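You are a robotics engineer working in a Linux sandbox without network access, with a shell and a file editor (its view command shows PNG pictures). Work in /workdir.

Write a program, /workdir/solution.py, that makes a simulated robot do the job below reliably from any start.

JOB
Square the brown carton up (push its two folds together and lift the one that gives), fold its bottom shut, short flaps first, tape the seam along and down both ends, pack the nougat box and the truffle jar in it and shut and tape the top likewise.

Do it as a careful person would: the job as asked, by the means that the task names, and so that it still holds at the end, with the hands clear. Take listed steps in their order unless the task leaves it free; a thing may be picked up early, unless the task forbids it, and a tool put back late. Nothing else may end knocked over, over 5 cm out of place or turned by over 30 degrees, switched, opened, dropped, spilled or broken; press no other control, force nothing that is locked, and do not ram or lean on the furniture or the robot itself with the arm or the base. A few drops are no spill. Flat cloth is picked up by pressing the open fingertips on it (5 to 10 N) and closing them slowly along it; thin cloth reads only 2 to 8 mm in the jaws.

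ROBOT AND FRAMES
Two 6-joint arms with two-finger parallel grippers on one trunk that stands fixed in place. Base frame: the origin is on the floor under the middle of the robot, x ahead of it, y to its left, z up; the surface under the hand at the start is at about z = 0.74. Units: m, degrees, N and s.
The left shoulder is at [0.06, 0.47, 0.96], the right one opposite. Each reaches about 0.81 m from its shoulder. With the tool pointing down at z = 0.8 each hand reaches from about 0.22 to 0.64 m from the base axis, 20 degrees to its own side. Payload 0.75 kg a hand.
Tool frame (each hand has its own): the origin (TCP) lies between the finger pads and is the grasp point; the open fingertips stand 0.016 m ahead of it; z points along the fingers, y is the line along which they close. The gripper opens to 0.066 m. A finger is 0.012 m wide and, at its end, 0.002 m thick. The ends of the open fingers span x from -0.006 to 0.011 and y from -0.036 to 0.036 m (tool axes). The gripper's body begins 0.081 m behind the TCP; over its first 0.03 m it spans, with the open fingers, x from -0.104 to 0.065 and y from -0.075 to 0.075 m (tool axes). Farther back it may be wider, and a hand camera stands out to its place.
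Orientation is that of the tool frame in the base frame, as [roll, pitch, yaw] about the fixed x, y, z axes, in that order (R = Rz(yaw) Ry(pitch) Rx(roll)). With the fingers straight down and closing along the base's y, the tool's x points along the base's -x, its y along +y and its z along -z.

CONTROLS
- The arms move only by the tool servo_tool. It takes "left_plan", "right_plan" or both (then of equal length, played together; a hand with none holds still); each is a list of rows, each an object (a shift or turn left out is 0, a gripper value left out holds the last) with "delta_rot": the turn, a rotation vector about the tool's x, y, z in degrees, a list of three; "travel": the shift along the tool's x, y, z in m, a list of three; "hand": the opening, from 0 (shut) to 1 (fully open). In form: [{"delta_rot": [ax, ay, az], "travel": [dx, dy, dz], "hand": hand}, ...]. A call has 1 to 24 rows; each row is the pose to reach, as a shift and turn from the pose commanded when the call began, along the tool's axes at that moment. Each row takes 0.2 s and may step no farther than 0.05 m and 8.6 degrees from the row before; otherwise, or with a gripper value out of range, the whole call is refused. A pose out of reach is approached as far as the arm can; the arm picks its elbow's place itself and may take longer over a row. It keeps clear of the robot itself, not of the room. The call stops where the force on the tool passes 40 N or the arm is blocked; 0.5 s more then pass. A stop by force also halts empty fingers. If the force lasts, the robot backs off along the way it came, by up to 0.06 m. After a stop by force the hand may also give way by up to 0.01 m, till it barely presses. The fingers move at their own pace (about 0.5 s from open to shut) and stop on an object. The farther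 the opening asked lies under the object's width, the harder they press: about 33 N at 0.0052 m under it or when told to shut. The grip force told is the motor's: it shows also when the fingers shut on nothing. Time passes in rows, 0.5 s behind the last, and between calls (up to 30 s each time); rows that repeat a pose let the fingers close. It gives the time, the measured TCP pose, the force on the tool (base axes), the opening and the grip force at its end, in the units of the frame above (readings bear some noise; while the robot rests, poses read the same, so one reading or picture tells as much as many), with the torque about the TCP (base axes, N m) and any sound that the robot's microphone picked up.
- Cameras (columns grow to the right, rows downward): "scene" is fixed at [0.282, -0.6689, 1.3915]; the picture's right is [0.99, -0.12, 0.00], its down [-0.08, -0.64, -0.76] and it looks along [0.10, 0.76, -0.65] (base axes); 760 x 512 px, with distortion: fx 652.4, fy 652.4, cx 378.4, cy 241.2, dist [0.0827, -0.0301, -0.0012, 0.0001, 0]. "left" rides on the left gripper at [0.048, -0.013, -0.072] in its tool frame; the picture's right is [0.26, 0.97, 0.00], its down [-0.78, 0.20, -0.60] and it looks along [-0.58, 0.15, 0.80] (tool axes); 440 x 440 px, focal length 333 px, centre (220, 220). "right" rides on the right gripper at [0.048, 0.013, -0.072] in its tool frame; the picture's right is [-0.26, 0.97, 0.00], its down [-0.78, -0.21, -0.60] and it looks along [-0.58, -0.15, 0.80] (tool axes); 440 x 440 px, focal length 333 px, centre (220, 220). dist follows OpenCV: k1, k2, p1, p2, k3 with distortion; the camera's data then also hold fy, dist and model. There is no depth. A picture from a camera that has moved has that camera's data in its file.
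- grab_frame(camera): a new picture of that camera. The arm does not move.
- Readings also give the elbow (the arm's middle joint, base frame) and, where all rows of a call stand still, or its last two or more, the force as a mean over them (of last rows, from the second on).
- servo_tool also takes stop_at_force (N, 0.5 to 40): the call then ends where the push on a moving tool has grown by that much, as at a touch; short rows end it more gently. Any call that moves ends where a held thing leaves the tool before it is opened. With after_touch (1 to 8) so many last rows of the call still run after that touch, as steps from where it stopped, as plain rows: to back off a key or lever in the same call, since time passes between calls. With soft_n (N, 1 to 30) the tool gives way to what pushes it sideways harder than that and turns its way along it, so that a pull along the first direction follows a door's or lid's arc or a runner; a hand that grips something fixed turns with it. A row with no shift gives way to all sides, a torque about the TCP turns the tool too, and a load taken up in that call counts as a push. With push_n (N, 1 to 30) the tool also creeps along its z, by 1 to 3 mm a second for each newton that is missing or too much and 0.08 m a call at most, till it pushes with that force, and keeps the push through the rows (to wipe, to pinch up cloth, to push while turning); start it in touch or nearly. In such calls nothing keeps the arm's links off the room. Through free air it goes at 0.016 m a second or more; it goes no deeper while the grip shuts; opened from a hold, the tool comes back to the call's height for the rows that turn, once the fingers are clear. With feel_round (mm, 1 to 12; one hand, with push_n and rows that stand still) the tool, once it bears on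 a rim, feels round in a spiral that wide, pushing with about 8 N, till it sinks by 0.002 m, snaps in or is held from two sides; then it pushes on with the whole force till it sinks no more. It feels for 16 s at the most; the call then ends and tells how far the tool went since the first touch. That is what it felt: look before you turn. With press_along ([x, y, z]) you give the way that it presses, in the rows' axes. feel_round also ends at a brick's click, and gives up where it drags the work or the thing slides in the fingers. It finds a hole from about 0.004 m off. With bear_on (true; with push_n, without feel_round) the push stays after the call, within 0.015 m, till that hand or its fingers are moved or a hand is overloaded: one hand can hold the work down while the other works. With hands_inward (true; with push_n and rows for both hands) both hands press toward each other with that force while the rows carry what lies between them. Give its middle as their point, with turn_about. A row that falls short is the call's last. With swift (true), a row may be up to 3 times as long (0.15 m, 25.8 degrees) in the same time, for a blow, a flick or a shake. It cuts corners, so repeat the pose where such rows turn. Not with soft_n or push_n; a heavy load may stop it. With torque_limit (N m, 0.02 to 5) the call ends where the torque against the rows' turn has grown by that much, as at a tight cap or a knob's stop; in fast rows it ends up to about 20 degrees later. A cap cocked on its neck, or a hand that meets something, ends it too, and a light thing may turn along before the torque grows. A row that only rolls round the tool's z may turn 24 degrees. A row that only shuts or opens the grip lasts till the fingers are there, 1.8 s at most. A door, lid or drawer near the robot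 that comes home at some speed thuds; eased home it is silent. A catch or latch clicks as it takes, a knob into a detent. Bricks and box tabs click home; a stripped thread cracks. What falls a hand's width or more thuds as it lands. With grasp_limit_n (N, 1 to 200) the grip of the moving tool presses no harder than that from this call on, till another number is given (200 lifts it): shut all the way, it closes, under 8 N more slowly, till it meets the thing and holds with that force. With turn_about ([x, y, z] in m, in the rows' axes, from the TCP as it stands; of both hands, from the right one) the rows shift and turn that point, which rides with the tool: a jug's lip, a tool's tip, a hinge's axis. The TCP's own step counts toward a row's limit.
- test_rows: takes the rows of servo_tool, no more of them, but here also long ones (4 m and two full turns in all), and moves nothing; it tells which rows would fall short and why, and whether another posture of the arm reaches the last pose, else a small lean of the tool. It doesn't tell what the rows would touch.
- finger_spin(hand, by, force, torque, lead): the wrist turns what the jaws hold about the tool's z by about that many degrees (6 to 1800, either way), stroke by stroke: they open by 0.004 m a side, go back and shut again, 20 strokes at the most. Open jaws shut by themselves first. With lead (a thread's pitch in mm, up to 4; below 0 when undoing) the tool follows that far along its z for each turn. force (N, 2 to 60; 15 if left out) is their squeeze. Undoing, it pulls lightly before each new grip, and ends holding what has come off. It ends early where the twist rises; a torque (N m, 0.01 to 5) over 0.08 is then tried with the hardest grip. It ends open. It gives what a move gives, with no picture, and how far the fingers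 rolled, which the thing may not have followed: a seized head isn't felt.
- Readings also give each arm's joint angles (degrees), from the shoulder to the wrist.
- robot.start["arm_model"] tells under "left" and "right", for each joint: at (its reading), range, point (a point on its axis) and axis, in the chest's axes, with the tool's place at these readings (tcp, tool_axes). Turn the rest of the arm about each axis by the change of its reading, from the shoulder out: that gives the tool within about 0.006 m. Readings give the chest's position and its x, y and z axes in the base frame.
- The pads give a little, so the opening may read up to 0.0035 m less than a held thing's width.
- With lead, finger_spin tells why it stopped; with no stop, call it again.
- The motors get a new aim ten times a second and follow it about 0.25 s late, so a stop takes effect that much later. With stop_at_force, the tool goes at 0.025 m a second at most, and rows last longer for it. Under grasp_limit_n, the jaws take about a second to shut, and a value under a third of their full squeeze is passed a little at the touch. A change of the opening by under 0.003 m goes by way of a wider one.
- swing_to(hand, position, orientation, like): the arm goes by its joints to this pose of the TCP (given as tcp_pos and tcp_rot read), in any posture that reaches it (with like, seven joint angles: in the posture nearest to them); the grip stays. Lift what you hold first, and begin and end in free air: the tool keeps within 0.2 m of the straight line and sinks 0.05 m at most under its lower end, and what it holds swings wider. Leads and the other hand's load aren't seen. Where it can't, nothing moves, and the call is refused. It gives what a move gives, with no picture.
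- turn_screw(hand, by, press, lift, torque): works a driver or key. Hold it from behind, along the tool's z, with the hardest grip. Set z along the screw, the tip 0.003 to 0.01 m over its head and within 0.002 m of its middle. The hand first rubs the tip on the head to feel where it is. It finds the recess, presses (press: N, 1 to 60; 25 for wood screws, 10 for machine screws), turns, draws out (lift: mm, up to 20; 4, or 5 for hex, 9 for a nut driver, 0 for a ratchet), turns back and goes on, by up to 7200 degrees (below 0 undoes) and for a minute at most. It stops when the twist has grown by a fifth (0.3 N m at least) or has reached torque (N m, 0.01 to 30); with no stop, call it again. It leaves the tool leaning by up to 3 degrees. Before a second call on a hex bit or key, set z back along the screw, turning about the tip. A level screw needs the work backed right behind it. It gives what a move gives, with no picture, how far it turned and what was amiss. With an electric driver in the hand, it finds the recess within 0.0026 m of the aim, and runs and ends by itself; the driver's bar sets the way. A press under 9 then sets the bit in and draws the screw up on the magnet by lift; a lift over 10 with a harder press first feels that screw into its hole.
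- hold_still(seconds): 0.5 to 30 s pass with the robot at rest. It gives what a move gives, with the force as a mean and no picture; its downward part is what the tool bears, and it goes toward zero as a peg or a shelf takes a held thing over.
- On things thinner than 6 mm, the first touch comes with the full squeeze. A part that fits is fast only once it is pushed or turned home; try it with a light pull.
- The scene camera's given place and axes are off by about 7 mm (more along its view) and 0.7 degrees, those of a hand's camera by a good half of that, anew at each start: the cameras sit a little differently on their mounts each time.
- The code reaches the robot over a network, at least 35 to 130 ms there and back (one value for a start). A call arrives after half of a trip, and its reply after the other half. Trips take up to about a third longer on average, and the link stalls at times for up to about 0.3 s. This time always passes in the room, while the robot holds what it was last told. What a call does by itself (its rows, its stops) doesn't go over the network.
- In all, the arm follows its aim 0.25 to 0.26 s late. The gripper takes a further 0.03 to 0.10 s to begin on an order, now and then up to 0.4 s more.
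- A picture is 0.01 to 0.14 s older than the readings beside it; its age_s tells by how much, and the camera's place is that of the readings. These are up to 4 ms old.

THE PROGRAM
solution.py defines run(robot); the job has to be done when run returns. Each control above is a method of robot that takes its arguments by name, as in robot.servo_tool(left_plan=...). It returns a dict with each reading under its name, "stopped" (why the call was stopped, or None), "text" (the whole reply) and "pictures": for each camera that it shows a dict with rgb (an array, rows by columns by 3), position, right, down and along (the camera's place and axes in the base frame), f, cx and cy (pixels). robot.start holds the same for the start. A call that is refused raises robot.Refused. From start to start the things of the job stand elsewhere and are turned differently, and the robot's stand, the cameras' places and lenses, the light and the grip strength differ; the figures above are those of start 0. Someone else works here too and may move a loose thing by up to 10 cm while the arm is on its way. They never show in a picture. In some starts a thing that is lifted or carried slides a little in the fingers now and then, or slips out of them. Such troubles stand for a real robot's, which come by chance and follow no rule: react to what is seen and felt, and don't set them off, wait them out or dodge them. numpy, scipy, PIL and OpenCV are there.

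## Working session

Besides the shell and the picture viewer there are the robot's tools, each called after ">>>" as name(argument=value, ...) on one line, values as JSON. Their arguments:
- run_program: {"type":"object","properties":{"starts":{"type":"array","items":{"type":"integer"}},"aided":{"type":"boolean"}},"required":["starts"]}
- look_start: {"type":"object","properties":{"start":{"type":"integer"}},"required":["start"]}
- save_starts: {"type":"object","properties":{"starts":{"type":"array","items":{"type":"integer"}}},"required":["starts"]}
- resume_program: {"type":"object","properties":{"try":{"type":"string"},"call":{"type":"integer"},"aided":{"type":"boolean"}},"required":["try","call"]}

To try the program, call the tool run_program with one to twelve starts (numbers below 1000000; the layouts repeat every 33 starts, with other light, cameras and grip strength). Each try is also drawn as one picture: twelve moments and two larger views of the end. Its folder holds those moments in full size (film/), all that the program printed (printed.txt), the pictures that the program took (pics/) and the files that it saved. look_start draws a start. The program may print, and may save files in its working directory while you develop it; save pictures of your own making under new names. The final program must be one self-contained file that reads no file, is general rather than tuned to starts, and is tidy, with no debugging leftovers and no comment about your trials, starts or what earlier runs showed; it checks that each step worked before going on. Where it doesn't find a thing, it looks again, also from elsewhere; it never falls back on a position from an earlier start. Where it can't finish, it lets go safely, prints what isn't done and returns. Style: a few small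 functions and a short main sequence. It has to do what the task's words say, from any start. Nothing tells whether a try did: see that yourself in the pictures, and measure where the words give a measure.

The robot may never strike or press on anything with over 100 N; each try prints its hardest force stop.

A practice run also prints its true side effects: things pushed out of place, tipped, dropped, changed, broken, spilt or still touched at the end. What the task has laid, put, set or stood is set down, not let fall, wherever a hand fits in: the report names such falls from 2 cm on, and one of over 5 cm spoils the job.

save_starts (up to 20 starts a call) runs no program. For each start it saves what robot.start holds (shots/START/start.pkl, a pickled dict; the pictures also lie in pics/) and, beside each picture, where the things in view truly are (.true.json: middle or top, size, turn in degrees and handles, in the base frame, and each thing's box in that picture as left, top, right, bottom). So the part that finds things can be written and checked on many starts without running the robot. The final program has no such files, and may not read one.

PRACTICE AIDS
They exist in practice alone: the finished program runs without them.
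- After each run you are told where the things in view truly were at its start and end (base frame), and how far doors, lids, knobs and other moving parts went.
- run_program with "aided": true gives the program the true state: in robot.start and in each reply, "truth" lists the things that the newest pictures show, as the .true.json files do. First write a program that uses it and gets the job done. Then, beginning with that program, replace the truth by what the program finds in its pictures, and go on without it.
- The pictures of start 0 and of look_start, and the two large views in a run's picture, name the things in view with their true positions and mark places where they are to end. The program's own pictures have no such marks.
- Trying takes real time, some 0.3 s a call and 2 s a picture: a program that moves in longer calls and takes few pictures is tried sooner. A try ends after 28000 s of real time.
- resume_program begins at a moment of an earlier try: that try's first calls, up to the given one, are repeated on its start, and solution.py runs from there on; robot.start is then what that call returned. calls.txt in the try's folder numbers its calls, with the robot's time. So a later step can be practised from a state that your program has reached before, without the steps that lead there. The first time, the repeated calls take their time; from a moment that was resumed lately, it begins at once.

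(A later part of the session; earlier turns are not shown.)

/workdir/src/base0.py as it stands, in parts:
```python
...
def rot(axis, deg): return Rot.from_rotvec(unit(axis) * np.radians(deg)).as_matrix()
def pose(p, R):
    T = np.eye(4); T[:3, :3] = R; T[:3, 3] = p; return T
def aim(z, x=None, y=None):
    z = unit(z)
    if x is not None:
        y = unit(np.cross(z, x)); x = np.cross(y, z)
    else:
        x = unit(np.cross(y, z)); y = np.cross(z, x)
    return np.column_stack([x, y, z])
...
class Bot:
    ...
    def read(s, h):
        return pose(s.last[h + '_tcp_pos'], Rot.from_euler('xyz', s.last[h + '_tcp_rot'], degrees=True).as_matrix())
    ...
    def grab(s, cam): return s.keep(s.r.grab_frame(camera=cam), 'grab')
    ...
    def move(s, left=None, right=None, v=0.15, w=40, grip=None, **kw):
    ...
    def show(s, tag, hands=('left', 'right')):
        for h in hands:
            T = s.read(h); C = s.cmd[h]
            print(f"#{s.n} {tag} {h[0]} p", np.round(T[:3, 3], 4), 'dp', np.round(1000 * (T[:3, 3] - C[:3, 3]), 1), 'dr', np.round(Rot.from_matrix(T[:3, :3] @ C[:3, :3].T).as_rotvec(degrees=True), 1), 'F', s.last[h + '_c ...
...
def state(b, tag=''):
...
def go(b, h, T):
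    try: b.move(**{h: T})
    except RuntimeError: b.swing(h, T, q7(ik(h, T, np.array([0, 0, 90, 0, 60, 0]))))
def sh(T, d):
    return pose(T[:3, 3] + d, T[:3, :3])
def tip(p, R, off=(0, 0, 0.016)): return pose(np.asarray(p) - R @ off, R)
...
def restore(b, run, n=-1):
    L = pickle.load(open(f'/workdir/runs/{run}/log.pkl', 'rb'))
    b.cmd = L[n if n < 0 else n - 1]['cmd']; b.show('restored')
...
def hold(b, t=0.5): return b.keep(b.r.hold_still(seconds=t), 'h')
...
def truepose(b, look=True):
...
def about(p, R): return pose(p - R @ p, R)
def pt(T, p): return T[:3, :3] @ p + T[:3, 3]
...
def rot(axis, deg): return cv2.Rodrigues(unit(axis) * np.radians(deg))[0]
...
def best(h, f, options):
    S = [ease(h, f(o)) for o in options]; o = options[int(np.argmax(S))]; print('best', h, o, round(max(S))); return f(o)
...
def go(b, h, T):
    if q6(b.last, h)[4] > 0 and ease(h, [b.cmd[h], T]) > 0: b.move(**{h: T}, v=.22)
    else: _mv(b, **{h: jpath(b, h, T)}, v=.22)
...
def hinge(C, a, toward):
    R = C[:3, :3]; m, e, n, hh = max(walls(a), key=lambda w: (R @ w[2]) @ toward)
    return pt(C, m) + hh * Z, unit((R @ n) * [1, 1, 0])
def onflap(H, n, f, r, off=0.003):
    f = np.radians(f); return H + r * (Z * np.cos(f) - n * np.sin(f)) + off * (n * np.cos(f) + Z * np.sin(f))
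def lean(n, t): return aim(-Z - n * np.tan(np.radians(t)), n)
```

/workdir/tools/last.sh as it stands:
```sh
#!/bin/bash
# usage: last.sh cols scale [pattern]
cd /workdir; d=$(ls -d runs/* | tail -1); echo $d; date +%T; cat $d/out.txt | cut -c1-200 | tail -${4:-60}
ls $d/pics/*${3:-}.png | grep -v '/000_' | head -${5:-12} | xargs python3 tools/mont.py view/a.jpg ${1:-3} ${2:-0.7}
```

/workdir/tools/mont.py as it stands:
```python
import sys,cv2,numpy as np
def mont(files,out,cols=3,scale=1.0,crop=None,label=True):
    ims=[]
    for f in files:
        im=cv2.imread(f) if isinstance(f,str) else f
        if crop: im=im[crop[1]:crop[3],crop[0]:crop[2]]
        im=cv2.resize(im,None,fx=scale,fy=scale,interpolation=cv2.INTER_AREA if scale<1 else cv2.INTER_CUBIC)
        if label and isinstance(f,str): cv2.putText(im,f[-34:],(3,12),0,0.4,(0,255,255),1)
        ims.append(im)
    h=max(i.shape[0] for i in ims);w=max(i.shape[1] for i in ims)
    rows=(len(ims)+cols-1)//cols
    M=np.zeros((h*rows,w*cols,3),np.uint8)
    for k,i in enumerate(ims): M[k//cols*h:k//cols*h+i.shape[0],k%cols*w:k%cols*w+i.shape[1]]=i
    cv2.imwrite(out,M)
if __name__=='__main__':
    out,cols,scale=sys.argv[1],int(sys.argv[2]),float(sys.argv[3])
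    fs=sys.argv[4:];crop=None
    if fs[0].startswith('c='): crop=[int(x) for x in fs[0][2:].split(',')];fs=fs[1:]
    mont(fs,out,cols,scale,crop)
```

>>> resume_program(try="runs/023_start26", call=112, aided=true)

```text
start 26: the program ran to its end; ended at 158 s after 28 calls; force stops 0; side effects: none; picture: runs/025_start26/film.png
truly, at the start (base frame, m): brown carton middle [0.455, 0.02, 0.742], turned -90.0 degrees; nougat box middle [0.508, 0.251, 0.757], turned -147.0 degrees; brown carton inside top [0.41, 0.02, 0.813], turned -90.0 degrees; truffle jar middle [0.363, -0.264, 0.776], turned -54.0 degrees; brown carton back bottom flap middle [0.369, -0.12, 0.751], turned to 0.0 degrees (shut 90.0, open 0.0); brown carton left bottom flap middle [0.373, 0.05, 0.748], turned to 0.0 degrees (shut 90.0, open 0.0); brown carton front bottom flap middle [0.369, 0.02, 0.742], turned to 0.0 degrees (shut 90.0, open 0.0); brown carton left wall middle [0.455, 0.05, 0.748], turned to 2.0 degrees (shut 90.0, open 0.0); brown carton back wall middle [0.455, -0.12, 0.751], turned to 178.0 degrees (shut 90.0, open 0.0); brown carton right wall middle [0.455, -0.15, 0.744], turned to 2.0 degrees (shut 90.0, open 0.0); brown carton left top flap middle [0.537, 0.05, 0.748], turned to 0.0 degrees (shut 90.0, open 0.0); brown carton back top flap middle [0.541, -0.12, 0.751], turned to 0.0 degrees (shut 90.0, open 0.0); brown carton right top flap middle [0.537, -0.15, 0.744], turned to -0.0 degrees (shut 90.0, open 0.0); brown carton front top flap middle [0.541, 0.02, 0.742], turned to 0.0 degrees (shut 90.0, open 0.0); red tape gun middle [0.489, -0.416, 0.769], turned 10.0 degrees
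truly, at the end (base frame, m): brown carton middle [0.315, 0.01, 0.861], turned -102.0 degrees; nougat box middle [0.451, 0.496, 0.757], turned -178.0 degrees; brown carton left bottom flap middle [0.398, 0.065, 0.931], turned to 49.7 degrees (shut 90.0, open 0.0); brown carton right bottom flap middle [0.371, -0.081, 0.93], turned to 52.2 degrees (shut 90.0, open 0.0); brown carton front bottom flap middle [0.311, 0.011, 0.948], turned to -7.1 degrees (shut 90.0, open 0.0); brown carton left wall middle [0.406, 0.091, 0.861], turned to 86.4 degrees (shut 90.0, open 0.0); brown carton back bottom flap middle [0.455, -0.028, 0.948], turned to -1.2 degrees (shut 90.0, open 0.0); brown carton right wall middle [0.363, -0.108, 0.861], turned to 86.4 degrees (shut 90.0, open 0.0); brown carton back wall middle [0.454, -0.028, 0.861], turned to 93.6 degrees (shut 90.0, open 0.0); brown carton left top flap middle [0.406, 0.091, 0.779], turned to 0.0 degrees (shut 90.0, open 0.0); brown carton right top flap middle [0.363, -0.108, 0.779], turned to -0.0 degrees (shut 90.0, open 0.0); brown carton front top flap middle [0.316, 0.01, 0.775], turned to 1.4 degrees (shut 90.0, open 0.0); brown carton back top flap middle [0.454, -0.028, 0.775], turned to -0.1 degrees (shut 90.0, open 0.0); red tape gun middle [0.489, -0.416, 0.769], turned 10.0 degrees
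truly, parts that move: brown carton back bottom flap turns from 90 (shut) to 0 (open) degrees: 0 at the start, -13.6 to 0.2 on the way, -1.2 at the end; brown carton left bottom flap turns from 90 (shut) to 0 (open) degrees: 0 at the start, 0 to 96 on the way, 49.7 at the end; brown carton front bottom flap turns from 90 (shut) to 0 (open) degrees: 0 at the start, -20.9 to 0 on the way, -7.1 at the end; brown carton left wall turns from 90 (shut) to 0 (open) degrees: 2 at the start, 2 to 87.2 on the way, 86.4 at the end; brown carton back wall turns from 90 (shut) to 0 (open) degrees: 178 at the start, 92.8 to 178 on the way, 93.6 at the end; brown carton right wall turns from 90 (shut) to 0 (open) degrees: 2 at the start, 2 to 87.2 on the way, 86.4 at the end; brown carton left top flap turns from 90 (shut) to 0 (open) degrees: 0 at the start, 0 to 0 on the way, 0 at the end; brown carton back top flap turns from 90 (shut) to 0 (open) degrees: 0 at the start, -0.8 to 7.8 on the way, -0.1 at the end
```

```bash
cd /workdir && tools/last.sh 4 0.6
```

```text
runs/025_start26
12:27:29
#0 restored l p [0.4126 0.3179 1.0561] dp [-2.6 -0.4 -3.4] dr [-1.   0.2 -0.1] F [3.3, -0.2, -1.7] gap 0.0
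#0 restored r p [ 0.4408 -0.0619  1.0023] dp [ -5.9   7.  -15.7] dr [-1.2  1.1  0.5] F [1.0, 1.0, -5.6] gap 0.046
#6 t=131 f -5 [[-11, 13, 57, 1, 1], [-23, 14, 56, 1, 0]] Tf=1 a=80.5 ([0.305, -0.005, 0.861], -95.0, 90) 
#7 t=132 f 0 [[-12, 9, 57, 1, 1], [-22, 8, 55, 0, -1]] Tf=1 a=80.5 ([0.305, -0.005, 0.861], -95.0, 90) 
#8 t=133 f 5 [[-13, 2, 58, 2, 1], [-24, 4, 56, 1, -1]] Tf=1 a=80.5 ([0.306, -0.004, 0.861], -94.0, 90) 
#9 t=134 f 10 [[-15, -1, 58, 5, 1], [-28, 1, 55, 1, -1]] Bl=4 Br=4 Tf=1 a=79.0 ([0.308, -0.004, 0.861], -93.0, 90) 
#10 t=135 f 15 [[-15, -6, 57, 6, 1], [-28, -4, 55, 1, -1]] Bl=8 Br=9 a=78.5 ([0.31, -0.003, 0.861], -92.0, 90) 
#11 t=135 f 20 [[-15, -11, 56, 8, 1], [-28, -8, 54, 3, -1]] Bl=13 Br=12 Tb=1 a=78.5 ([0.311, -0.003, 0.861], -93.0, 90) 
#14 t=137 f 30 [[-15, -20, 54, 12, 2], [-28, -13, 53, 5, 1]] Bb=-1 Bf=-2 Bl=22 Br=18 Tb=2 a=77.3 ([0.315, 0.0, 0.861], -92.0, 90) 
#15 t=138 f 45 [[-15, -33, 47, 13, 3], [-28, -28, 46, 5, 1]] Bb=-5 Bf=-5 Bl=36 Br=35 Tb=2 a=78.4 ([0.316, -0.002, 0.861], -93.0, 90) 
#16 t=140 f 0 [[-13, 1, 48, -2, -8], [-30, 6, 52, -7, -4]] Bb=-1 Bf=-1 Bl=15 Br=14 Tb=1 Tf=1 a=79.0 ([0.312, -0.002, 0.861], -93.0, 90) 
#17 t=142 f 60 [[-11, -46, 37, 18, 3], [-30, -35, 39, 4, 5]] Bb=-7 Bf=-11 Bl=53 Br=45 Tb=3 Tf=-1 a=78.9 ([0.323, 0.003, 0.861], -94.0, 90) 
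#18 t=143 f 75 [[-11, -52, 30, 22, 9], [-29, -42, 31, 4, 10]] Bb=-12 Bf=-16 Bl=63 Br=58 Tb=5 Tf=-3 a=80.0 ([0.328, 0.003, 0.861], -95.0, 90) 
#19 t=144 f 90 [[-11, -56, 23, 26, 15], [-29, -44, 25, 4, 18]] Bb=-13 Bf=-20 Bl=72 Br=66 Tb=7 Tf=-7 a=82.0 ([0.334, 0.004, 0.861], -96.0, 90) 
#22 t=146 f 30 [[-4, -40, 45, -3, -7], [-20, -23, 47, -6, -5]] Bb=-1 Bf=-7 Bl=44 Br=33 Tf=1 a=84.8 ([0.312, 0.003, 0.861], -98.0, 90) 
#23 t=148 f 110 [[-1, -75, 2, 5, 15], [-16, -54, -2, -7, 12]] Bb=-1 Bf=-7 Bl=96 Br=101 a=87.2 ([0.321, 0.01, 0.861], -103.0, 90) 
#24 t=150 f 50 [[5, -65, 32, -3, -9], [-17, -37, 36, -7, -5]] Bb=-1 Bf=-7 Bl=68 Br=52 Tf=1 a=86.4 ([0.315, 0.01, 0.861], -102.0, 90) 
#28 t=158  Bb=-1 Bf=-7 Bl=49 Br=52 Tf=1 a=86.4 ([0.315, 0.01, 0.861], -102.0, 90) 
```

View /workdir/view/a.jpg

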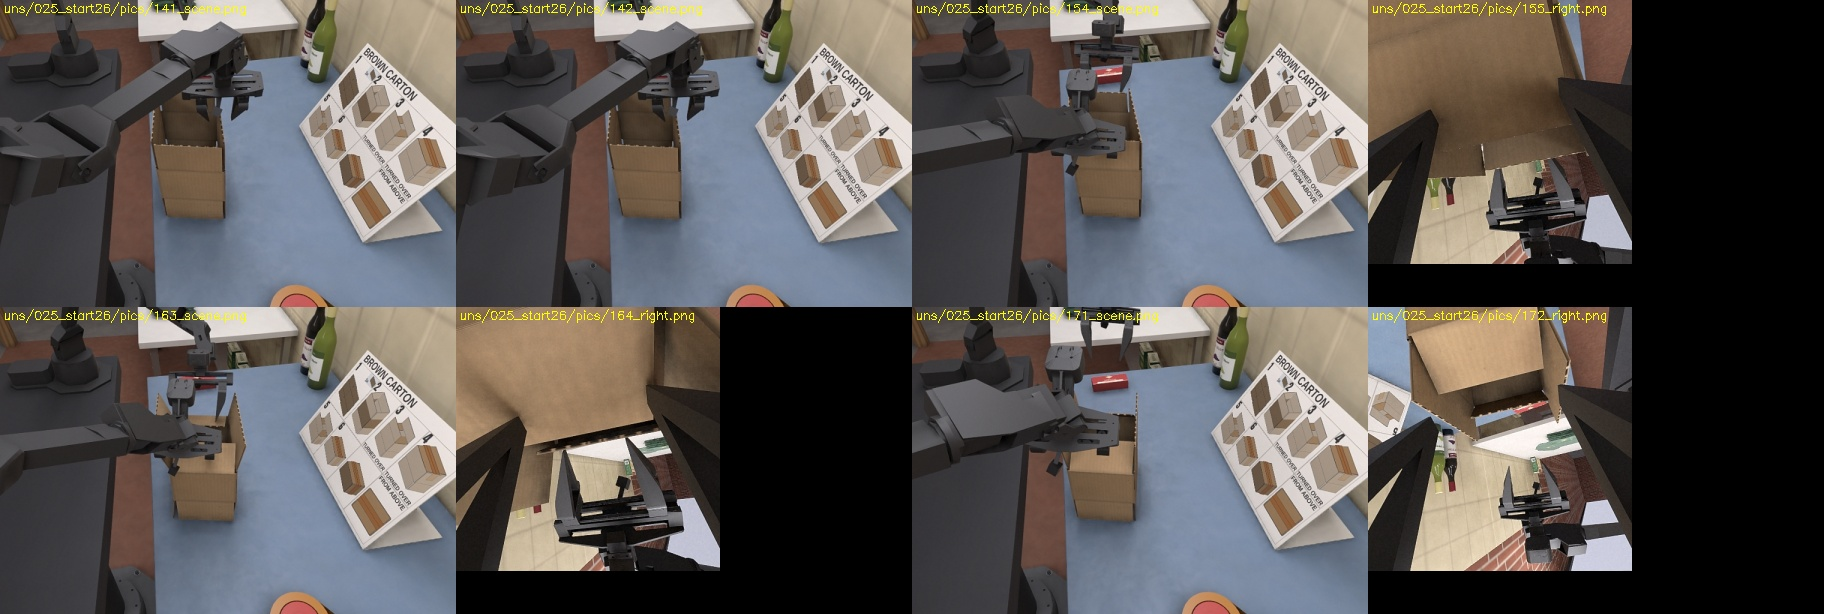

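```bash
cd /workdir && cat >> src/base0.py <<'EOF'
def rel(b, dirs):
    C, a = truepose(b); o = []
    for h, d in dirs.items():
        H, n = hinge(C, a, d[1]); v = pt(b.read(h), [0, 0, .016]) - H; o.append(np.round([1000 * v @ x for x in (np.cross(Z, n), n, Z)] + [1000 * (b.read(h) - b.cmd[h])[:3, 3] @ x for x in (n, Z)]).astype(int).tolist())
    return o
EOF
cat > exp/e11.py <<'EOF'
def main(b):
    restore(b, '025_start26'); b.grab('scene'); C, a = truepose(b)
    HN = {'left': hinge(C, a, Y), 'right': hinge(C, a, -Y)}
    P = lambda h, f, r=.04, off=.003: tip(onflap(*HN[h], f, r, off), lean(HN[h][1], 33), (np.interp(f, [0, 90], [-.006, .006]), 0, .016))
    b.move(**{h: P(h, 20, .1, .02) for h in HN})
    b.move(**{h: P(h, 35) for h in HN}); f0 = 35
    for f in (90, 110, 120, 130, 140, 50, 150, 160, 50):
        b.move(v=.05, **{h: [P(h, x) for x in np.linspace(f0, f, 8)] for h in HN}); f0 = f; state(b, f'f {f} {rel(b, HN)}')
        if f in (140,): b.grab('scene'); b.grab('right'); b.show('')
    b.move(**{h: sh(b.cmd[h], .1 * Z + .1 * HN[h][1]) for h in HN}); hold(b, 5); b.grab('scene'); b.grab('right'); state(b)
EOF
cat src/base0.py exp/e11.py > solution.py
```

```text
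(no output)
```

>>> resume_program(try="runs/025_start26", call=140, aided=true)

```text
start 26: the program ran to its end; ended at 180 s after 18 calls; force stops 0; side effects: none; picture: runs/026_start26/film.png
truly, at the start (base frame, m): brown carton middle [0.455, 0.02, 0.742], turned -90.0 degrees; nougat box middle [0.508, 0.251, 0.757], turned -147.0 degrees; brown carton inside top [0.41, 0.02, 0.813], turned -90.0 degrees; truffle jar middle [0.363, -0.264, 0.776], turned -54.0 degrees; brown carton back bottom flap middle [0.369, -0.12, 0.751], turned to 0.0 degrees (shut 90.0, open 0.0); brown carton left bottom flap middle [0.373, 0.05, 0.748], turned to 0.0 degrees (shut 90.0, open 0.0); brown carton front bottom flap middle [0.369, 0.02, 0.742], turned to 0.0 degrees (shut 90.0, open 0.0); brown carton left wall middle [0.455, 0.05, 0.748], turned to 2.0 degrees (shut 90.0, open 0.0); brown carton back wall middle [0.455, -0.12, 0.751], turned to 178.0 degrees (shut 90.0, open 0.0); brown carton right wall middle [0.455, -0.15, 0.744], turned to 2.0 degrees (shut 90.0, open 0.0); brown carton left top flap middle [0.537, 0.05, 0.748], turned to 0.0 degrees (shut 90.0, open 0.0); brown carton back top flap middle [0.541, -0.12, 0.751], turned to 0.0 degrees (shut 90.0, open 0.0); brown carton right top flap middle [0.537, -0.15, 0.744], turned to -0.0 degrees (shut 90.0, open 0.0); brown carton front top flap middle [0.541, 0.02, 0.742], turned to 0.0 degrees (shut 90.0, open 0.0); red tape gun middle [0.489, -0.416, 0.769], turned 10.0 degrees
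truly, at the end (base frame, m): brown carton middle [0.326, 0.019, 0.861], turned -103.0 degrees; nougat box middle [0.451, 0.496, 0.757], turned -178.0 degrees; brown carton inside top [0.396, 0.003, 0.906], turned -103.0 degrees; brown carton left bottom flap middle [0.41, 0.068, 0.924], turned to 64.3 degrees (shut 90.0, open 0.0); brown carton right bottom flap middle [0.382, -0.067, 0.919], turned to 73.1 degrees (shut 90.0, open 0.0); brown carton left wall middle [0.418, 0.099, 0.861], turned to 87.1 degrees (shut 90.0, open 0.0); brown carton right wall middle [0.373, -0.1, 0.861], turned to 87.1 degrees (shut 90.0, open 0.0); brown carton front bottom flap middle [0.322, 0.02, 0.948], turned to -7.1 degrees (shut 90.0, open 0.0); brown carton back bottom flap middle [0.466, -0.02, 0.948], turned to -1.5 degrees (shut 90.0, open 0.0); brown carton back wall middle [0.465, -0.02, 0.861], turned to 92.9 degrees (shut 90.0, open 0.0); brown carton left top flap middle [0.418, 0.099, 0.779], turned to 0.0 degrees (shut 90.0, open 0.0); brown carton right top flap middle [0.373, -0.1, 0.779], turned to -0.0 degrees (shut 90.0, open 0.0); brown carton front top flap middle [0.327, 0.018, 0.775], turned to 1.1 degrees (shut 90.0, open 0.0); brown carton back top flap middle [0.464, -0.02, 0.775], turned to 1.0 degrees (shut 90.0, open 0.0); red tape gun middle [0.489, -0.416, 0.769], turned 10.0 degrees
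truly, parts that move: brown carton back bottom flap turns from 90 (shut) to 0 (open) degrees: 0 at the start, -13.6 to 0.2 on the way, -1.5 at the end; brown carton left bottom flap turns from 90 (shut) to 0 (open) degrees: 0 at the start, 0 to 112.6 on the way, 64.3 at the end; brown carton front bottom flap turns from 90 (shut) to 0 (open) degrees: 0 at the start, -20.9 to 0 on the way, -7.1 at the end; brown carton left wall turns from 90 (shut) to 0 (open) degrees: 2 at the start, 2 to 87.3 on the way, 87.1 at the end; brown carton back wall turns from 90 (shut) to 0 (open) degrees: 178 at the start, 92.7 to 178 on the way, 92.9 at the end; brown carton right wall turns from 90 (shut) to 0 (open) degrees: 2 at the start, 2 to 87.3 on the way, 87.1 at the end; brown carton left top flap turns from 90 (shut) to 0 (open) degrees: 0 at the start, 0 to 0 on the way, 0 at the end; brown carton back top flap turns from 90 (shut) to 0 (open) degrees: 0 at the start, -0.8 to 7.8 on the way, 1 at the end
```

```bash
cd /workdir && tools/last.sh 4 0.6
```

```text
runs/026_start26
12:29:43
#0 restored l p [0.4135 0.1392 1.0542] dp [-1.3  0.8 -7.7] dr [0.  0.9 0. ] F [2.3, -0.9, -2.7] gap 0.066
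#0 restored r p [ 0.33   -0.1777  1.0595] dp [-4.2  5.7 -2.4] dr [-0.1  0.2  0.6] F [5.0, 4.1, 0.1] gap 0.066
#4 t=162 f 90 [[1, -40, 13, 8, 7], [-8, -41, 10, 1, 4]] Bb=-1 Bf=-7 Bl=80 Br=85 Tb=2 a=87.2 ([0.321, 0.01, 0.861], -102.0, 90) 
#5 t=163 f 110 [[0, -43, 3, 4, 11], [-8, -46, 2, -5, 10]] Bb=-1 Bf=-7 Bl=98 Br=97 Tb=3 a=87.2 ([0.322, 0.01, 0.861], -102.0, 90) 
#6 t=164 f 120 [[6, -50, -3, -6, 11], [-10, -46, -3, -7, 11]] Bb=-1 Bf=-7 Bl=105 Br=105 Tb=2 a=87.2 ([0.321, 0.011, 0.861], -102.0, 90) 
#7 t=165 f 130 [[6, -50, -6, -9, 14], [-10, -46, -5, -11, 15]] Bb=-1 Bf=-7 Bl=108 Br=107 Tb=2 a=87.2 ([0.321, 0.011, 0.861], -102.0, 90) 
#8 t=165 f 140 [[7, -50, -6, -14, 19], [-11, -45, -5, -15, 20]] Bb=-1 Bf=-7 Bl=110 Br=109 Tb=2 a=87.2 ([0.321, 0.011, 0.861], -102.0, 90) 
#10  l p [0.3942 0.0542 0.915 ] dp [ -5.  -12.9  18.7] dr [-2.  -0.1  0.6] F [2.9, -4.4, 16.7] gap 0.066
#10  r p [ 0.3681 -0.069   0.9161] dp [-1.7 15.6 19.8] dr [ 2.6 -0.2 -1.6] F [6.9, 8.5, 14.6] gap 0.066
#11 t=168 f 50 [[7, -38, 19, -2, -9], [-11, -29, 22, -6, -6]] Bb=-1 Bf=-7 Bl=70 Br=61 Tb=1 Tf=1 a=87.0 ([0.321, 0.014, 0.861], -102.0, 90) 
#12 t=170 f 150 [[10, -48, -7, -14, 23], [-17, -33, -19, -11, 11]] Bb=-1 Bf=-8 Bl=111 Br=135 Tb=2 a=87.3 ([0.325, 0.013, 0.861], -103.0, 90) 
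#13 t=170 f 160 [[12, -48, -7, -20, 26], [-17, -33, -19, -17, 14]] Bb=-1 Bf=-9 Bl=112 Br=135 Tb=1 Tf=1 a=87.1 ([0.325, 0.014, 0.861], -103.0, 90) 
#14 t=173 f 50 [[12, -44, 19, -4, -10], [-13, -25, 23, -6, -6]] Bb=-1 Bf=-7 Bl=74 Br=73 Tf=1 a=87.1 ([0.326, 0.019, 0.861], -103.0, 90) 
#18 t=180  Bb=-1 Bf=-7 Bl=64 Br=73 Tf=1 a=87.1 ([0.326, 0.019, 0.861], -103.0, 90) 
```

```bash
cd /workdir && cat >> src/base0.py <<'EOF'
def wrap(a, p=360): return (a + p / 2) % p - p / 2
def heading(v): return np.degrees(np.arctan2(v[1], v[0]))
def shift(b, h, goal, yaw):
    C, a = truepose(b); R = C[:3, :3]; c0 = C[:3, 3]; turn = wrap(yaw - heading(R[:, 0]), 180)
    def plan(o):
        H, n = hinge(C, a, R[:, 1] * o[0]); e = np.cross(Z, n) * o[1]
        P = pose(H + 0.059 * Z, aim(-Z - e * np.tan(np.radians(o[2])), e)); path = [sh(P, .05 * Z), P]
        for s in np.linspace(0, 1, 7): path.append(sh(about(c0, rot(Z, turn * s)) @ P, s * np.r_[goal - c0[:2], 0] + .004 * Z))
        return path + [sh(path[-1], -.004 * Z), sh(path[-1], .05 * Z)]
    path = best(h, plan, [(i, j, t) for i in (1, -1) for j in (1, -1) for t in (-15, 0, 15)])
    b.move(grip={h: .7}); go(b, h, path[0]); b.move(**{h: path[1]}, v=.08); b.move(grip={h: 0}); b.move(**{h: path[2:-1]}, v=.1); b.move(grip={h: .7}); b.move(**{h: path[-1]}); state(b, 'shifted')
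EOF
cat > exp/e12.py <<'EOF'
def main(b):
    restore(b, '026_start26'); b.move(left=sh(b.cmd['left'], [0, .15, 0])); b.grab('scene')
    shift(b, 'right', np.array([0.42, 0.0]), -15)
    b.move(right=sh(b.cmd['right'], [-.03, -.1, .0])); b.grab('scene'); C, a = truepose(b); print('RESUME', b.n)
    HN = {'left': hinge(C, a, Y), 'right': hinge(C, a, -Y)}
    P = lambda h, f, r=.055, off=.003: tip(onflap(*HN[h], f, r, off), lean(HN[h][1], 55), (np.interp(f, [0, 90], [-.006, .006]), 0, .016))
    b.move(grip={'left': 1, 'right': 1})
    for h in HN: go(b, h, P(h, 0, .12, .04))
    b.move(**{h: P(h, 0, .055, .025) for h in HN}); f0 = -10
    for f in (0, 10, 20, 30, 45, 60, 75, 90, 100):
        b.move(v=.05, **{h: [P(h, x) for x in np.linspace(f0, f, 8)] for h in HN}); f0 = f; state(b, f'f {f} {rel(b, HN)}')
        if f in (30, 100): b.grab('scene'); b.grab('right'); b.show('')
EOF
cat src/base0.py exp/e12.py > solution.py
```

```text
(no output)
```

>>> resume_program(try="runs/026_start26", call=158, aided=true)

```text
start 26: the program ran to its end; ended at 183 s after 3 calls; force stops 0; side effects: none; picture: runs/027_start26/film.png
truly, at the start (base frame, m): brown carton middle [0.455, 0.02, 0.742], turned -90.0 degrees; nougat box middle [0.508, 0.251, 0.757], turned -147.0 degrees; brown carton inside top [0.41, 0.02, 0.813], turned -90.0 degrees; truffle jar middle [0.363, -0.264, 0.776], turned -54.0 degrees; brown carton back bottom flap middle [0.369, -0.12, 0.751], turned to 0.0 degrees (shut 90.0, open 0.0); brown carton left bottom flap middle [0.373, 0.05, 0.748], turned to 0.0 degrees (shut 90.0, open 0.0); brown carton front bottom flap middle [0.369, 0.02, 0.742], turned to 0.0 degrees (shut 90.0, open 0.0); brown carton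 left wall middle [0.455, 0.05, 0.748], turned to 2.0 degrees (shut 90.0, open 0.0); brown carton back wall middle [0.455, -0.12, 0.751], turned to 178.0 degrees (shut 90.0, open 0.0); brown carton right wall middle [0.455, -0.15, 0.744], turned to 2.0 degrees (shut 90.0, open 0.0); brown carton left top flap middle [0.537, 0.05, 0.748], turned to 0.0 degrees (shut 90.0, open 0.0); brown carton back top flap middle [0.541, -0.12, 0.751], turned to 0.0 degrees (shut 90.0, open 0.0); brown carton right top flap middle [0.537, -0.15, 0.744], turned to -0.0 degrees (shut 90.0, open 0.0); brown carton front top flap middle [0.541, 0.02, 0.742], turned to 0.0 degrees (shut 90.0, open 0.0); red tape gun middle [0.489, -0.416, 0.769], turned 10.0 degrees
truly, at the end (base frame, m): brown carton middle [0.326, 0.019, 0.861], turned -103.0 degrees; nougat box middle [0.451, 0.496, 0.757], turned -178.0 degrees; brown carton inside top [0.396, 0.003, 0.906], turned -103.0 degrees; truffle jar middle [0.332, -0.545, 0.776], turned -56.0 degrees; brown carton right bottom flap middle [0.382, -0.067, 0.919], turned to 73.1 degrees (shut 90.0, open 0.0); brown carton right wall middle [0.373, -0.1, 0.861], turned to 87.1 degrees (shut 90.0, open 0.0); brown carton front bottom flap middle [0.322, 0.02, 0.948], turned to -7.1 degrees (shut 90.0, open 0.0); brown carton back bottom flap middle [0.466, -0.02, 0.948], turned to -1.5 degrees (shut 90.0, open 0.0); brown carton back wall middle [0.465, -0.02, 0.861], turned to 92.9 degrees (shut 90.0, open 0.0); brown carton left bottom flap middle [0.41, 0.068, 0.924], turned to 64.3 degrees (shut 90.0, open 0.0); brown carton right top flap middle [0.373, -0.1, 0.779], turned to -0.0 degrees (shut 90.0, open 0.0); brown carton left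 wall middle [0.418, 0.099, 0.861], turned to 87.1 degrees (shut 90.0, open 0.0); brown carton front top flap middle [0.327, 0.018, 0.775], turned to 1.1 degrees (shut 90.0, open 0.0); brown carton back top flap middle [0.464, -0.02, 0.775], turned to 1.0 degrees (shut 90.0, open 0.0); brown carton left top flap middle [0.418, 0.099, 0.779], turned to 0.0 degrees (shut 90.0, open 0.0); red tape gun middle [0.489, -0.416, 0.769], turned 10.0 degrees
truly, parts that move: brown carton back bottom flap turns from 90 (shut) to 0 (open) degrees: 0 at the start, -1.5 to 0 on the way, -1.5 at the end; brown carton left bottom flap turns from 90 (shut) to 0 (open) degrees: 0 at the start, 0 to 112.6 on the way, 64.3 at the end; brown carton front bottom flap turns from 90 (shut) to 0 (open) degrees: 0 at the start, -9.7 to 0 on the way, -7.1 at the end; brown carton left wall turns from 90 (shut) to 0 (open) degrees: 2 at the start, 2 to 87.3 on the way, 87.1 at the end; brown carton back wall turns from 90 (shut) to 0 (open) degrees: 178 at the start, 92.7 to 178 on the way, 92.9 at the end; brown carton right wall turns from 90 (shut) to 0 (open) degrees: 2 at the start, 2 to 87.3 on the way, 87.1 at the end; brown carton left top flap turns from 90 (shut) to 0 (open) degrees: 0 at the start, 0 to 0 on the way, 0 at the end; brown carton back top flap turns from 90 (shut) to 0 (open) degrees: 0 at the start, -0.1 to 3.2 on the way, 1 at the end
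```

```bash
cd /workdir && tools/last.sh 4 0.55
```

```text
runs/027_start26
12:31:24
#0 restored l p [0.4264 0.1673 1.0422] dp [-0.7  0.3 -7.9] dr [0.  0.9 0.3] F [2.1, -0.8, -2.7] gap 0.066
#0 restored r p [ 0.3387 -0.1775  1.0477] dp [-3.2  7.  -2.4] dr [-0.2  0.2  0.5] F [5.4, 5.0, 0.6] gap 0.066
best right (1, 1, -15) -999
t(b, 'right', np.array([0.42, 0.0]), -15)
    ~~~~~^^^^^^^^^^^^^^^^^^^^^^^^^^^^^^^^^^^^^^^^
  File "solution.py", line 308, in shift
    b.move(grip={h: .7}); go(b, h, path[0]); b.move(**{h: path[1]}, v=.08); b.move(grip={h: 0}); b.move(**{h: path[2:-1]}, v=.1); b.move(grip={h: .7}); b.move(**{h: path[-1]}); state(b, 'shifted')
                          ~~^^^^^^^^^^^^^^^
  File "solution.py", line 270, in go
    else: _mv(b, **{h: jpath(b, h, T)}, v=.22)
                       ~~~~~^^^^^^^^^
  File "solution.py", line 261, in jpath
    q0 = ik(h, b.cmd[h], q6(b.last, h), -3); q1 = iks(h, T)[0]
                                                  ~~~~~~~~~^^^
IndexError: list index out of range
```

View /workdir/view/a.jpg

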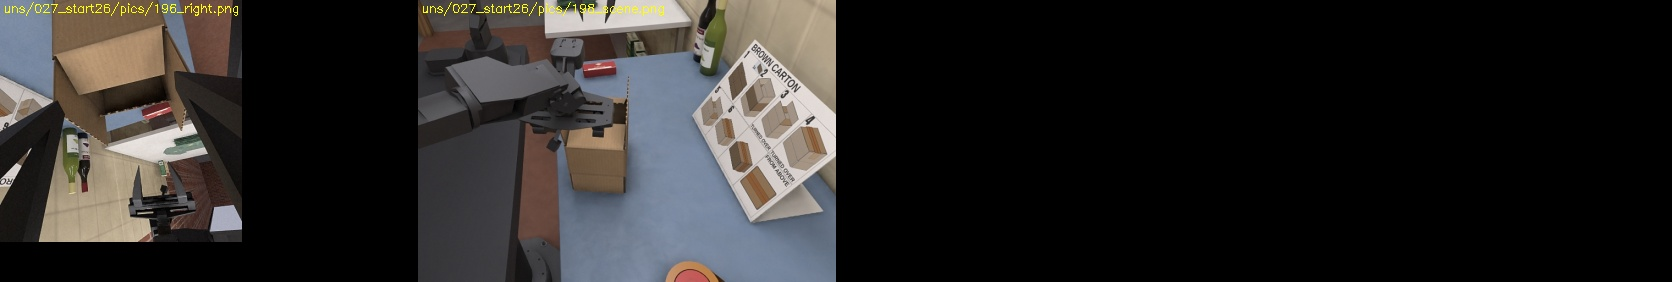

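```bash
cd /workdir && cat >> src/base0.py <<'EOF'
def shift(b, h, goal, yaw):
    C, a = truepose(b); R = C[:3, :3]; c0 = C[:3, 3]; t0 = wrap(yaw - heading(R[:, 0]), 180)
    def plan(o):
        H, n = hinge(C, a, R[:, 1] * o[0]); e = np.cross(Z, n) * o[1]
        P = pose(H + 0.059 * Z + e * 0.04, aim(-Z - e * np.tan(np.radians(o[2])), e)); path = [sh(P, .05 * Z), P]
        for s in np.linspace(0, 1, 7): path.append(sh(about(c0, rot(Z, o[3] * s)) @ P, s * np.r_[goal - c0[:2], 0] + .004 * Z))
        return path + [sh(path[-1], -.004 * Z), sh(path[-1], .05 * Z)]
    path = best(h, plan, [(i, j, t, u) for i in (1, -1) for j in (1, -1) for t in (0, 20, 35) for u in (t0, t0 - 180 * np.sign(t0)) if abs(u) < 125])
    b.move(grip={h: .7}); go(b, h, path[0]); b.move(**{h: path[1]}, v=.08); b.move(grip={h: 0}); b.move(**{h: path[2:-1]}, v=.1); b.move(grip={h: .7}); b.move(**{h: path[-1]}); state(b, 'shifted')
EOF
cat src/base0.py exp/e12.py > solution.py
```

```text
(no output)
```

>>> resume_program(try="runs/026_start26", call=158, aided=true)

```text
start 26: the program ran to its end; ended at 209 s after 24 calls; force stops 1, the hardest at 40 N; side effects: order back bottom is still touched; order front bottom is still touched; picture: runs/028_start26/film.png
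truly, at the start (base frame, m): brown carton middle [0.455, 0.02, 0.742], turned -90.0 degrees; nougat box middle [0.508, 0.251, 0.757], turned -147.0 degrees; brown carton inside top [0.41, 0.02, 0.813], turned -90.0 degrees; truffle jar middle [0.363, -0.264, 0.776], turned -54.0 degrees; brown carton back bottom flap middle [0.369, -0.12, 0.751], turned to 0.0 degrees (shut 90.0, open 0.0); brown carton left bottom flap middle [0.373, 0.05, 0.748], turned to 0.0 degrees (shut 90.0, open 0.0); brown carton front bottom flap middle [0.369, 0.02, 0.742], turned to 0.0 degrees (shut 90.0, open 0.0); brown carton left wall middle [0.455, 0.05, 0.748], turned to 2.0 degrees (shut 90.0, open 0.0); brown carton back wall middle [0.455, -0.12, 0.751], turned to 178.0 degrees (shut 90.0, open 0.0); brown carton right wall middle [0.455, -0.15, 0.744], turned to 2.0 degrees (shut 90.0, open 0.0); brown carton left top flap middle [0.537, 0.05, 0.748], turned to 0.0 degrees (shut 90.0, open 0.0); brown carton back top flap middle [0.541, -0.12, 0.751], turned to 0.0 degrees (shut 90.0, open 0.0); brown carton right top flap middle [0.537, -0.15, 0.744], turned to -0.0 degrees (shut 90.0, open 0.0); brown carton front top flap middle [0.541, 0.02, 0.742], turned to 0.0 degrees (shut 90.0, open 0.0); red tape gun middle [0.489, -0.416, 0.769], turned 10.0 degrees
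truly, at the end (base frame, m): brown carton middle [0.479, 0.085, 0.861], turned 163.0 degrees; nougat box middle [0.451, 0.496, 0.757], turned -178.0 degrees; brown carton inside top [0.458, 0.016, 0.906], turned 163.0 degrees; truffle jar middle [0.332, -0.545, 0.776], turned -56.0 degrees; brown carton back bottom flap middle [0.437, -0.047, 0.947], turned to 7.7 degrees (shut 90.0, open 0.0); brown carton front bottom flap middle [0.478, 0.082, 0.948], turned to 5.0 degrees (shut 90.0, open 0.0); brown carton back wall middle [0.435, -0.052, 0.861], turned to 90.7 degrees (shut 90.0, open 0.0); brown carton right bottom flap middle [0.392, 0.036, 0.919], turned to 73.1 degrees (shut 90.0, open 0.0); brown carton left bottom flap middle [0.524, -0.004, 0.924], turned to 64.3 degrees (shut 90.0, open 0.0); brown carton right wall middle [0.36, 0.046, 0.861], turned to 89.3 degrees (shut 90.0, open 0.0); brown carton left wall middle [0.554, -0.014, 0.861], turned to 89.3 degrees (shut 90.0, open 0.0); brown carton back top flap middle [0.435, -0.053, 0.775], turned to -1.7 degrees (shut 90.0, open 0.0); brown carton right top flap middle [0.36, 0.047, 0.779], turned to -0.0 degrees (shut 90.0, open 0.0); brown carton left top flap middle [0.554, -0.014, 0.779], turned to 0.0 degrees (shut 90.0, open 0.0); leaflet middle [0.824, -0.05, 0.873], turned -90.0 degrees; red tape gun middle [0.489, -0.416, 0.769], turned 10.0 degrees
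truly, parts that move: brown carton back bottom flap turns from 90 (shut) to 0 (open) degrees: 0 at the start, -1.5 to 8.2 on the way, 7.7 at the end; brown carton left bottom flap turns from 90 (shut) to 0 (open) degrees: 0 at the start, 0 to 64.7 on the way, 64.3 at the end; brown carton front bottom flap turns from 90 (shut) to 0 (open) degrees: 0 at the start, -7.1 to 5.8 on the way, 5 at the end; brown carton left wall turns from 90 (shut) to 0 (open) degrees: 2 at the start, 2 to 89.3 on the way, 89.3 at the end; brown carton back wall turns from 90 (shut) to 0 (open) degrees: 178 at the start, 90.6 to 178 on the way, 90.7 at the end; brown carton right wall turns from 90 (shut) to 0 (open) degrees: 2 at the start, 2 to 89.3 on the way, 89.3 at the end; brown carton left top flap turns from 90 (shut) to 0 (open) degrees: 0 at the start, 0 to 0 on the way, 0 at the end; brown carton back top flap turns from 90 (shut) to 0 (open) degrees: 0 at the start, -2.6 to 1 on the way, -1.7 at the end
```

```bash
cd /workdir && tools/last.sh 4 0.55
```

```text
runs/028_start26
12:33:23
#0 restored l p [0.4263 0.1673 1.0424] dp [-0.8  0.3 -7.7] dr [0.  0.9 0.3] F [2.7, -1.3, -3.4] gap 0.066
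#0 restored r p [ 0.3384 -0.1777  1.0476] dp [-3.5  6.8 -2.5] dr [-0.2  0.2  0.5] F [6.0, 5.0, 0.2] gap 0.066
best right (1, -1, 35, np.float64(-92.25608811452452)) 28
#9 t=193 shifted Bf=-7 Bl=64 Br=73 Tf=1 a=88.1 ([0.43, 0.072, 0.861], 166.0, 90) 
RESUME 11
#16 t=204 f 0 [[3, 8, 51, 2, 1], [-9, 6, 50, 0, 0]] Bf=-5 Bl=64 Br=73 a=87.5 ([0.43, 0.072, 0.861], 167.0, 90) 
#17 t=204 f 10 [[3, 2, 52, 9, 1], [-9, 2, 50, 2, -1]] Bb=4 Bf=1 Bl=64 Br=73 a=88.3 ([0.435, 0.074, 0.861], 166.0, 90) 
#18 t=206 f 20 [[4, -2, 52, 19, 2], [-9, -1, 50, 6, 0]] Bb=7 Bf=5 Bl=64 Br=73 a=89.3 ([0.441, 0.076, 0.861], 166.0, 90) 
#19 t=207 f 30 [[3, 0, 52, 36, 5], [-9, -2, 50, 9, 3]] Bb=8 Bf=5 Bl=64 Br=73 a=89.3 ([0.451, 0.079, 0.861], 165.0, 90) 
#21  l p [0.4505 0.092  0.9731] dp [23.4 30.6  4.7] dr [-0.2 -1.5  2.9] F [-6.5, 20.0, 5.8] gap 0.066
#21  r p [ 0.4012 -0.0674  0.9711] dp [  8.4 -12.    2.6] dr [-0.3  0.3 -1.8] F [-10.9, -21.6, 6.5] gap 0.066
#22 t=208 f 45 [[3, 1, 53, 58, 12], [-8, -2, 50, 14, 9]] Bb=8 Bf=5 Bl=64 Br=73 Tb=-2 a=89.4 ([0.466, 0.082, 0.861], 164.0, 90) 
STOPPED 23 stopped in row 2 (right hand): the force on the tool passed its limit at 40 N (the readings are from after the stop); the commanded pose is now the measured one
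#24 stop l p [0.4777 0.1036 0.9727] dp [0. 0. 0.] dr [0. 0. 0.] F [0.7, 0.7, -0.3] gap 0.0658
#24 stop r p [ 0.4229 -0.0604  0.9704] dp [0. 0. 0.] dr [0. 0. 0.] F [5.4, 3.6, -0.2] gap 0.066
Traceback (most recent call last):
  File "solution.py", line 227, in run
    try: main(b)
         ~~~~^^^
  File "solution.py", line 328, in main
    b.move(v=.05, **{h: [P(h, x) for x in np.linspace(f0, f, 8)] for h in HN}); f0 = f; state(b, f'f {f} {rel(b, HN)}')
    ~~~~~~^^^^^^^^^^^^^^^^^^^^^^^^^^^^^^^^^^^^^^^^^^^^^^^^^^^^^^^^^^^^^^^^^^^^
  File "solution.py", line 132, in _move
    return _mv(s, left, right, **kw)
  File "solution.py", line 68, in move
    if 'stop_at_force' not in kw: s.grab('scene'); s.show('stop'); raise ValueError('stopped')
                                                                   ^^^^^^^^^^^^^^^^^^^^^^^^^^^
ValueError: stopped
```

View /workdir/view/a.jpg

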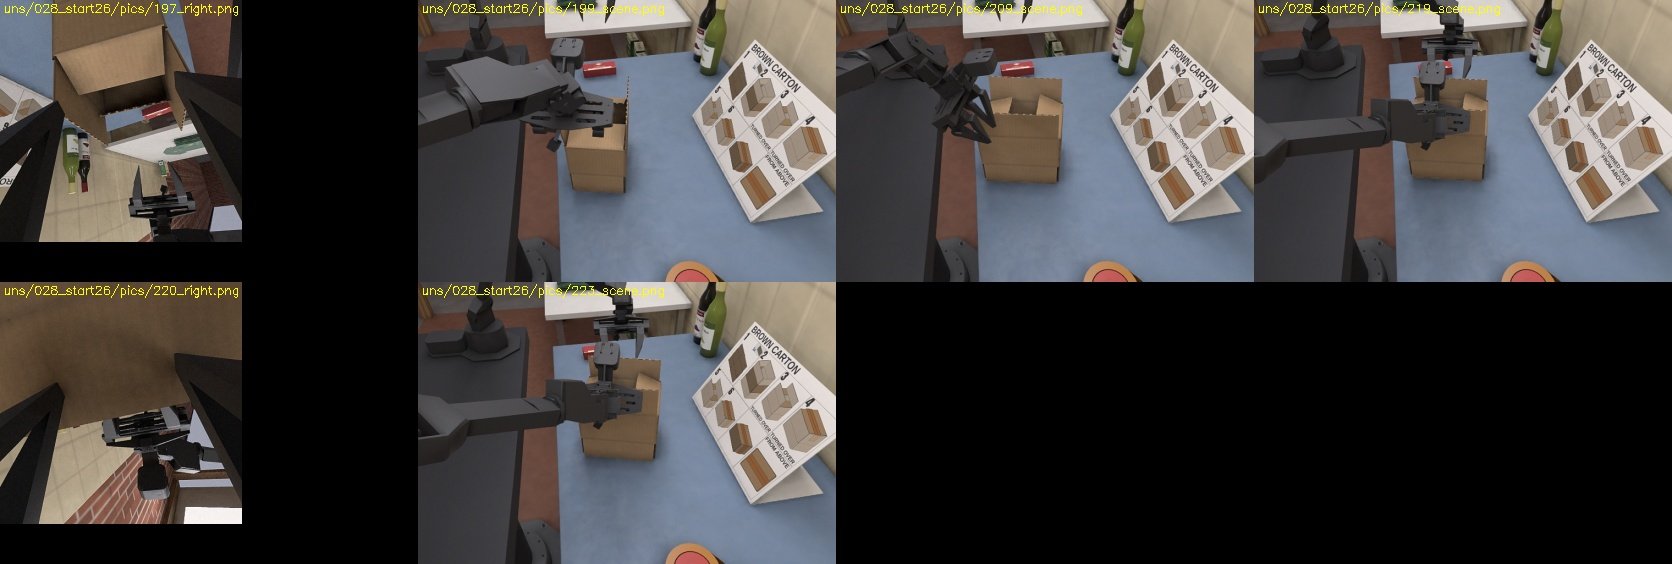

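```bash
cd /workdir && cat > exp/e11.py <<'EOF'
def main(b):
    restore(b, '026_start26'); b.grab('scene'); C, a = truepose(b)
    HN = {'left': hinge(C, a, Y), 'right': hinge(C, a, -Y)}
    P = lambda h, f, r=.038, off=.003: tip(onflap(*HN[h], f, r, off), lean(HN[h][1], 30), (np.interp(f, [0, 90], [-.006, .006]), 0, .016))
    b.move(**{h: P(h, 20, .1, .02) for h in HN})
    b.move(**{h: P(h, 35) for h in HN}); f0 = 35
    for f, t in ((150, 0), (25, 0), (150, 0), (25, 0), (150, 5), (25, 0), (150, 25), (25, 10)):
        b.move(v=.08, **{h: [P(h, x, np.interp(x, [60, 150], [.03, .045])) for x in np.linspace(f0, f, 8)] for h in HN}); f0 = f; state(b, f'f {f} {rel(b, HN)}')
        if t: hold(b, t); state(b, 'held')
    b.move(**{h: sh(b.cmd[h], .1 * Z + .1 * HN[h][1]) for h in HN}); b.grab('scene'); state(b)
EOF
cat src/base0.py exp/e11.py > solution.py
```

```text
(no output)
```

>>> resume_program(try="runs/026_start26", call=158, aided=true)

```text
start 26: the program ran to its end; ended at 241 s after 16 calls; force stops 0; side effects: none; picture: runs/029_start26/film.png
truly, at the start (base frame, m): brown carton middle [0.455, 0.02, 0.742], turned -90.0 degrees; nougat box middle [0.508, 0.251, 0.757], turned -147.0 degrees; brown carton inside top [0.41, 0.02, 0.813], turned -90.0 degrees; truffle jar middle [0.363, -0.264, 0.776], turned -54.0 degrees; brown carton back bottom flap middle [0.369, -0.12, 0.751], turned to 0.0 degrees (shut 90.0, open 0.0); brown carton left bottom flap middle [0.373, 0.05, 0.748], turned to 0.0 degrees (shut 90.0, open 0.0); brown carton front bottom flap middle [0.369, 0.02, 0.742], turned to 0.0 degrees (shut 90.0, open 0.0); brown carton left wall middle [0.455, 0.05, 0.748], turned to 2.0 degrees (shut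 90.0, open 0.0); brown carton back wall middle [0.455, -0.12, 0.751], turned to 178.0 degrees (shut 90.0, open 0.0); brown carton right wall middle [0.455, -0.15, 0.744], turned to 2.0 degrees (shut 90.0, open 0.0); brown carton left top flap middle [0.537, 0.05, 0.748], turned to 0.0 degrees (shut 90.0, open 0.0); brown carton back top flap middle [0.541, -0.12, 0.751], turned to 0.0 degrees (shut 90.0, open 0.0); brown carton right top flap middle [0.537, -0.15, 0.744], turned to -0.0 degrees (shut 90.0, open 0.0); brown carton front top flap middle [0.541, 0.02, 0.742], turned to 0.0 degrees (shut 90.0, open 0.0); red tape gun middle [0.489, -0.416, 0.769], turned 10.0 degrees
truly, at the end (base frame, m): brown carton middle [0.349, 0.045, 0.861], turned -103.0 degrees; nougat box middle [0.451, 0.496, 0.757], turned -178.0 degrees; brown carton inside top [0.419, 0.029, 0.906], turned -103.0 degrees; truffle jar middle [0.332, -0.545, 0.776], turned -56.0 degrees; brown carton left bottom flap middle [0.432, 0.094, 0.923], turned to 66.1 degrees (shut 90.0, open 0.0); brown carton left wall middle [0.441, 0.125, 0.861], turned to 87.2 degrees (shut 90.0, open 0.0); brown carton front bottom flap middle [0.344, 0.046, 0.948], turned to -7.1 degrees (shut 90.0, open 0.0); brown carton right bottom flap middle [0.404, -0.039, 0.912], turned to 84.6 degrees (shut 90.0, open 0.0); brown carton back bottom flap middle [0.487, 0.006, 0.948], turned to -0.7 degrees (shut 90.0, open 0.0); brown carton right wall middle [0.395, -0.073, 0.861], turned to 87.2 degrees (shut 90.0, open 0.0); brown carton back wall middle [0.487, 0.007, 0.861], turned to 92.8 degrees (shut 90.0, open 0.0); brown carton left top flap middle [0.441, 0.125, 0.779], turned to 0.0 degrees (shut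 90.0, open 0.0); brown carton right top flap middle [0.395, -0.073, 0.779], turned to -0.0 degrees (shut 90.0, open 0.0); brown carton front top flap middle [0.349, 0.045, 0.775], turned to 1.3 degrees (shut 90.0, open 0.0); brown carton back top flap middle [0.487, 0.007, 0.775], turned to 0.1 degrees (shut 90.0, open 0.0); red tape gun middle [0.489, -0.416, 0.769], turned 10.0 degrees
truly, parts that move: brown carton back bottom flap turns from 90 (shut) to 0 (open) degrees: 0 at the start, -1.5 to 0 on the way, -0.7 at the end; brown carton left bottom flap turns from 90 (shut) to 0 (open) degrees: 0 at the start, 0 to 116.4 on the way, 66.1 at the end; brown carton front bottom flap turns from 90 (shut) to 0 (open) degrees: 0 at the start, -9 to 0 on the way, -7.1 at the end; brown carton left wall turns from 90 (shut) to 0 (open) degrees: 2 at the start, 2 to 87.9 on the way, 87.2 at the end; brown carton back wall turns from 90 (shut) to 0 (open) degrees: 178 at the start, 92.1 to 178 on the way, 92.8 at the end; brown carton right wall turns from 90 (shut) to 0 (open) degrees: 2 at the start, 2 to 87.9 on the way, 87.2 at the end; brown carton left top flap turns from 90 (shut) to 0 (open) degrees: 0 at the start, 0 to 0 on the way, 0 at the end; brown carton back top flap turns from 90 (shut) to 0 (open) degrees: 0 at the start, 0 to 2.9 on the way, 0.1 at the end
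```

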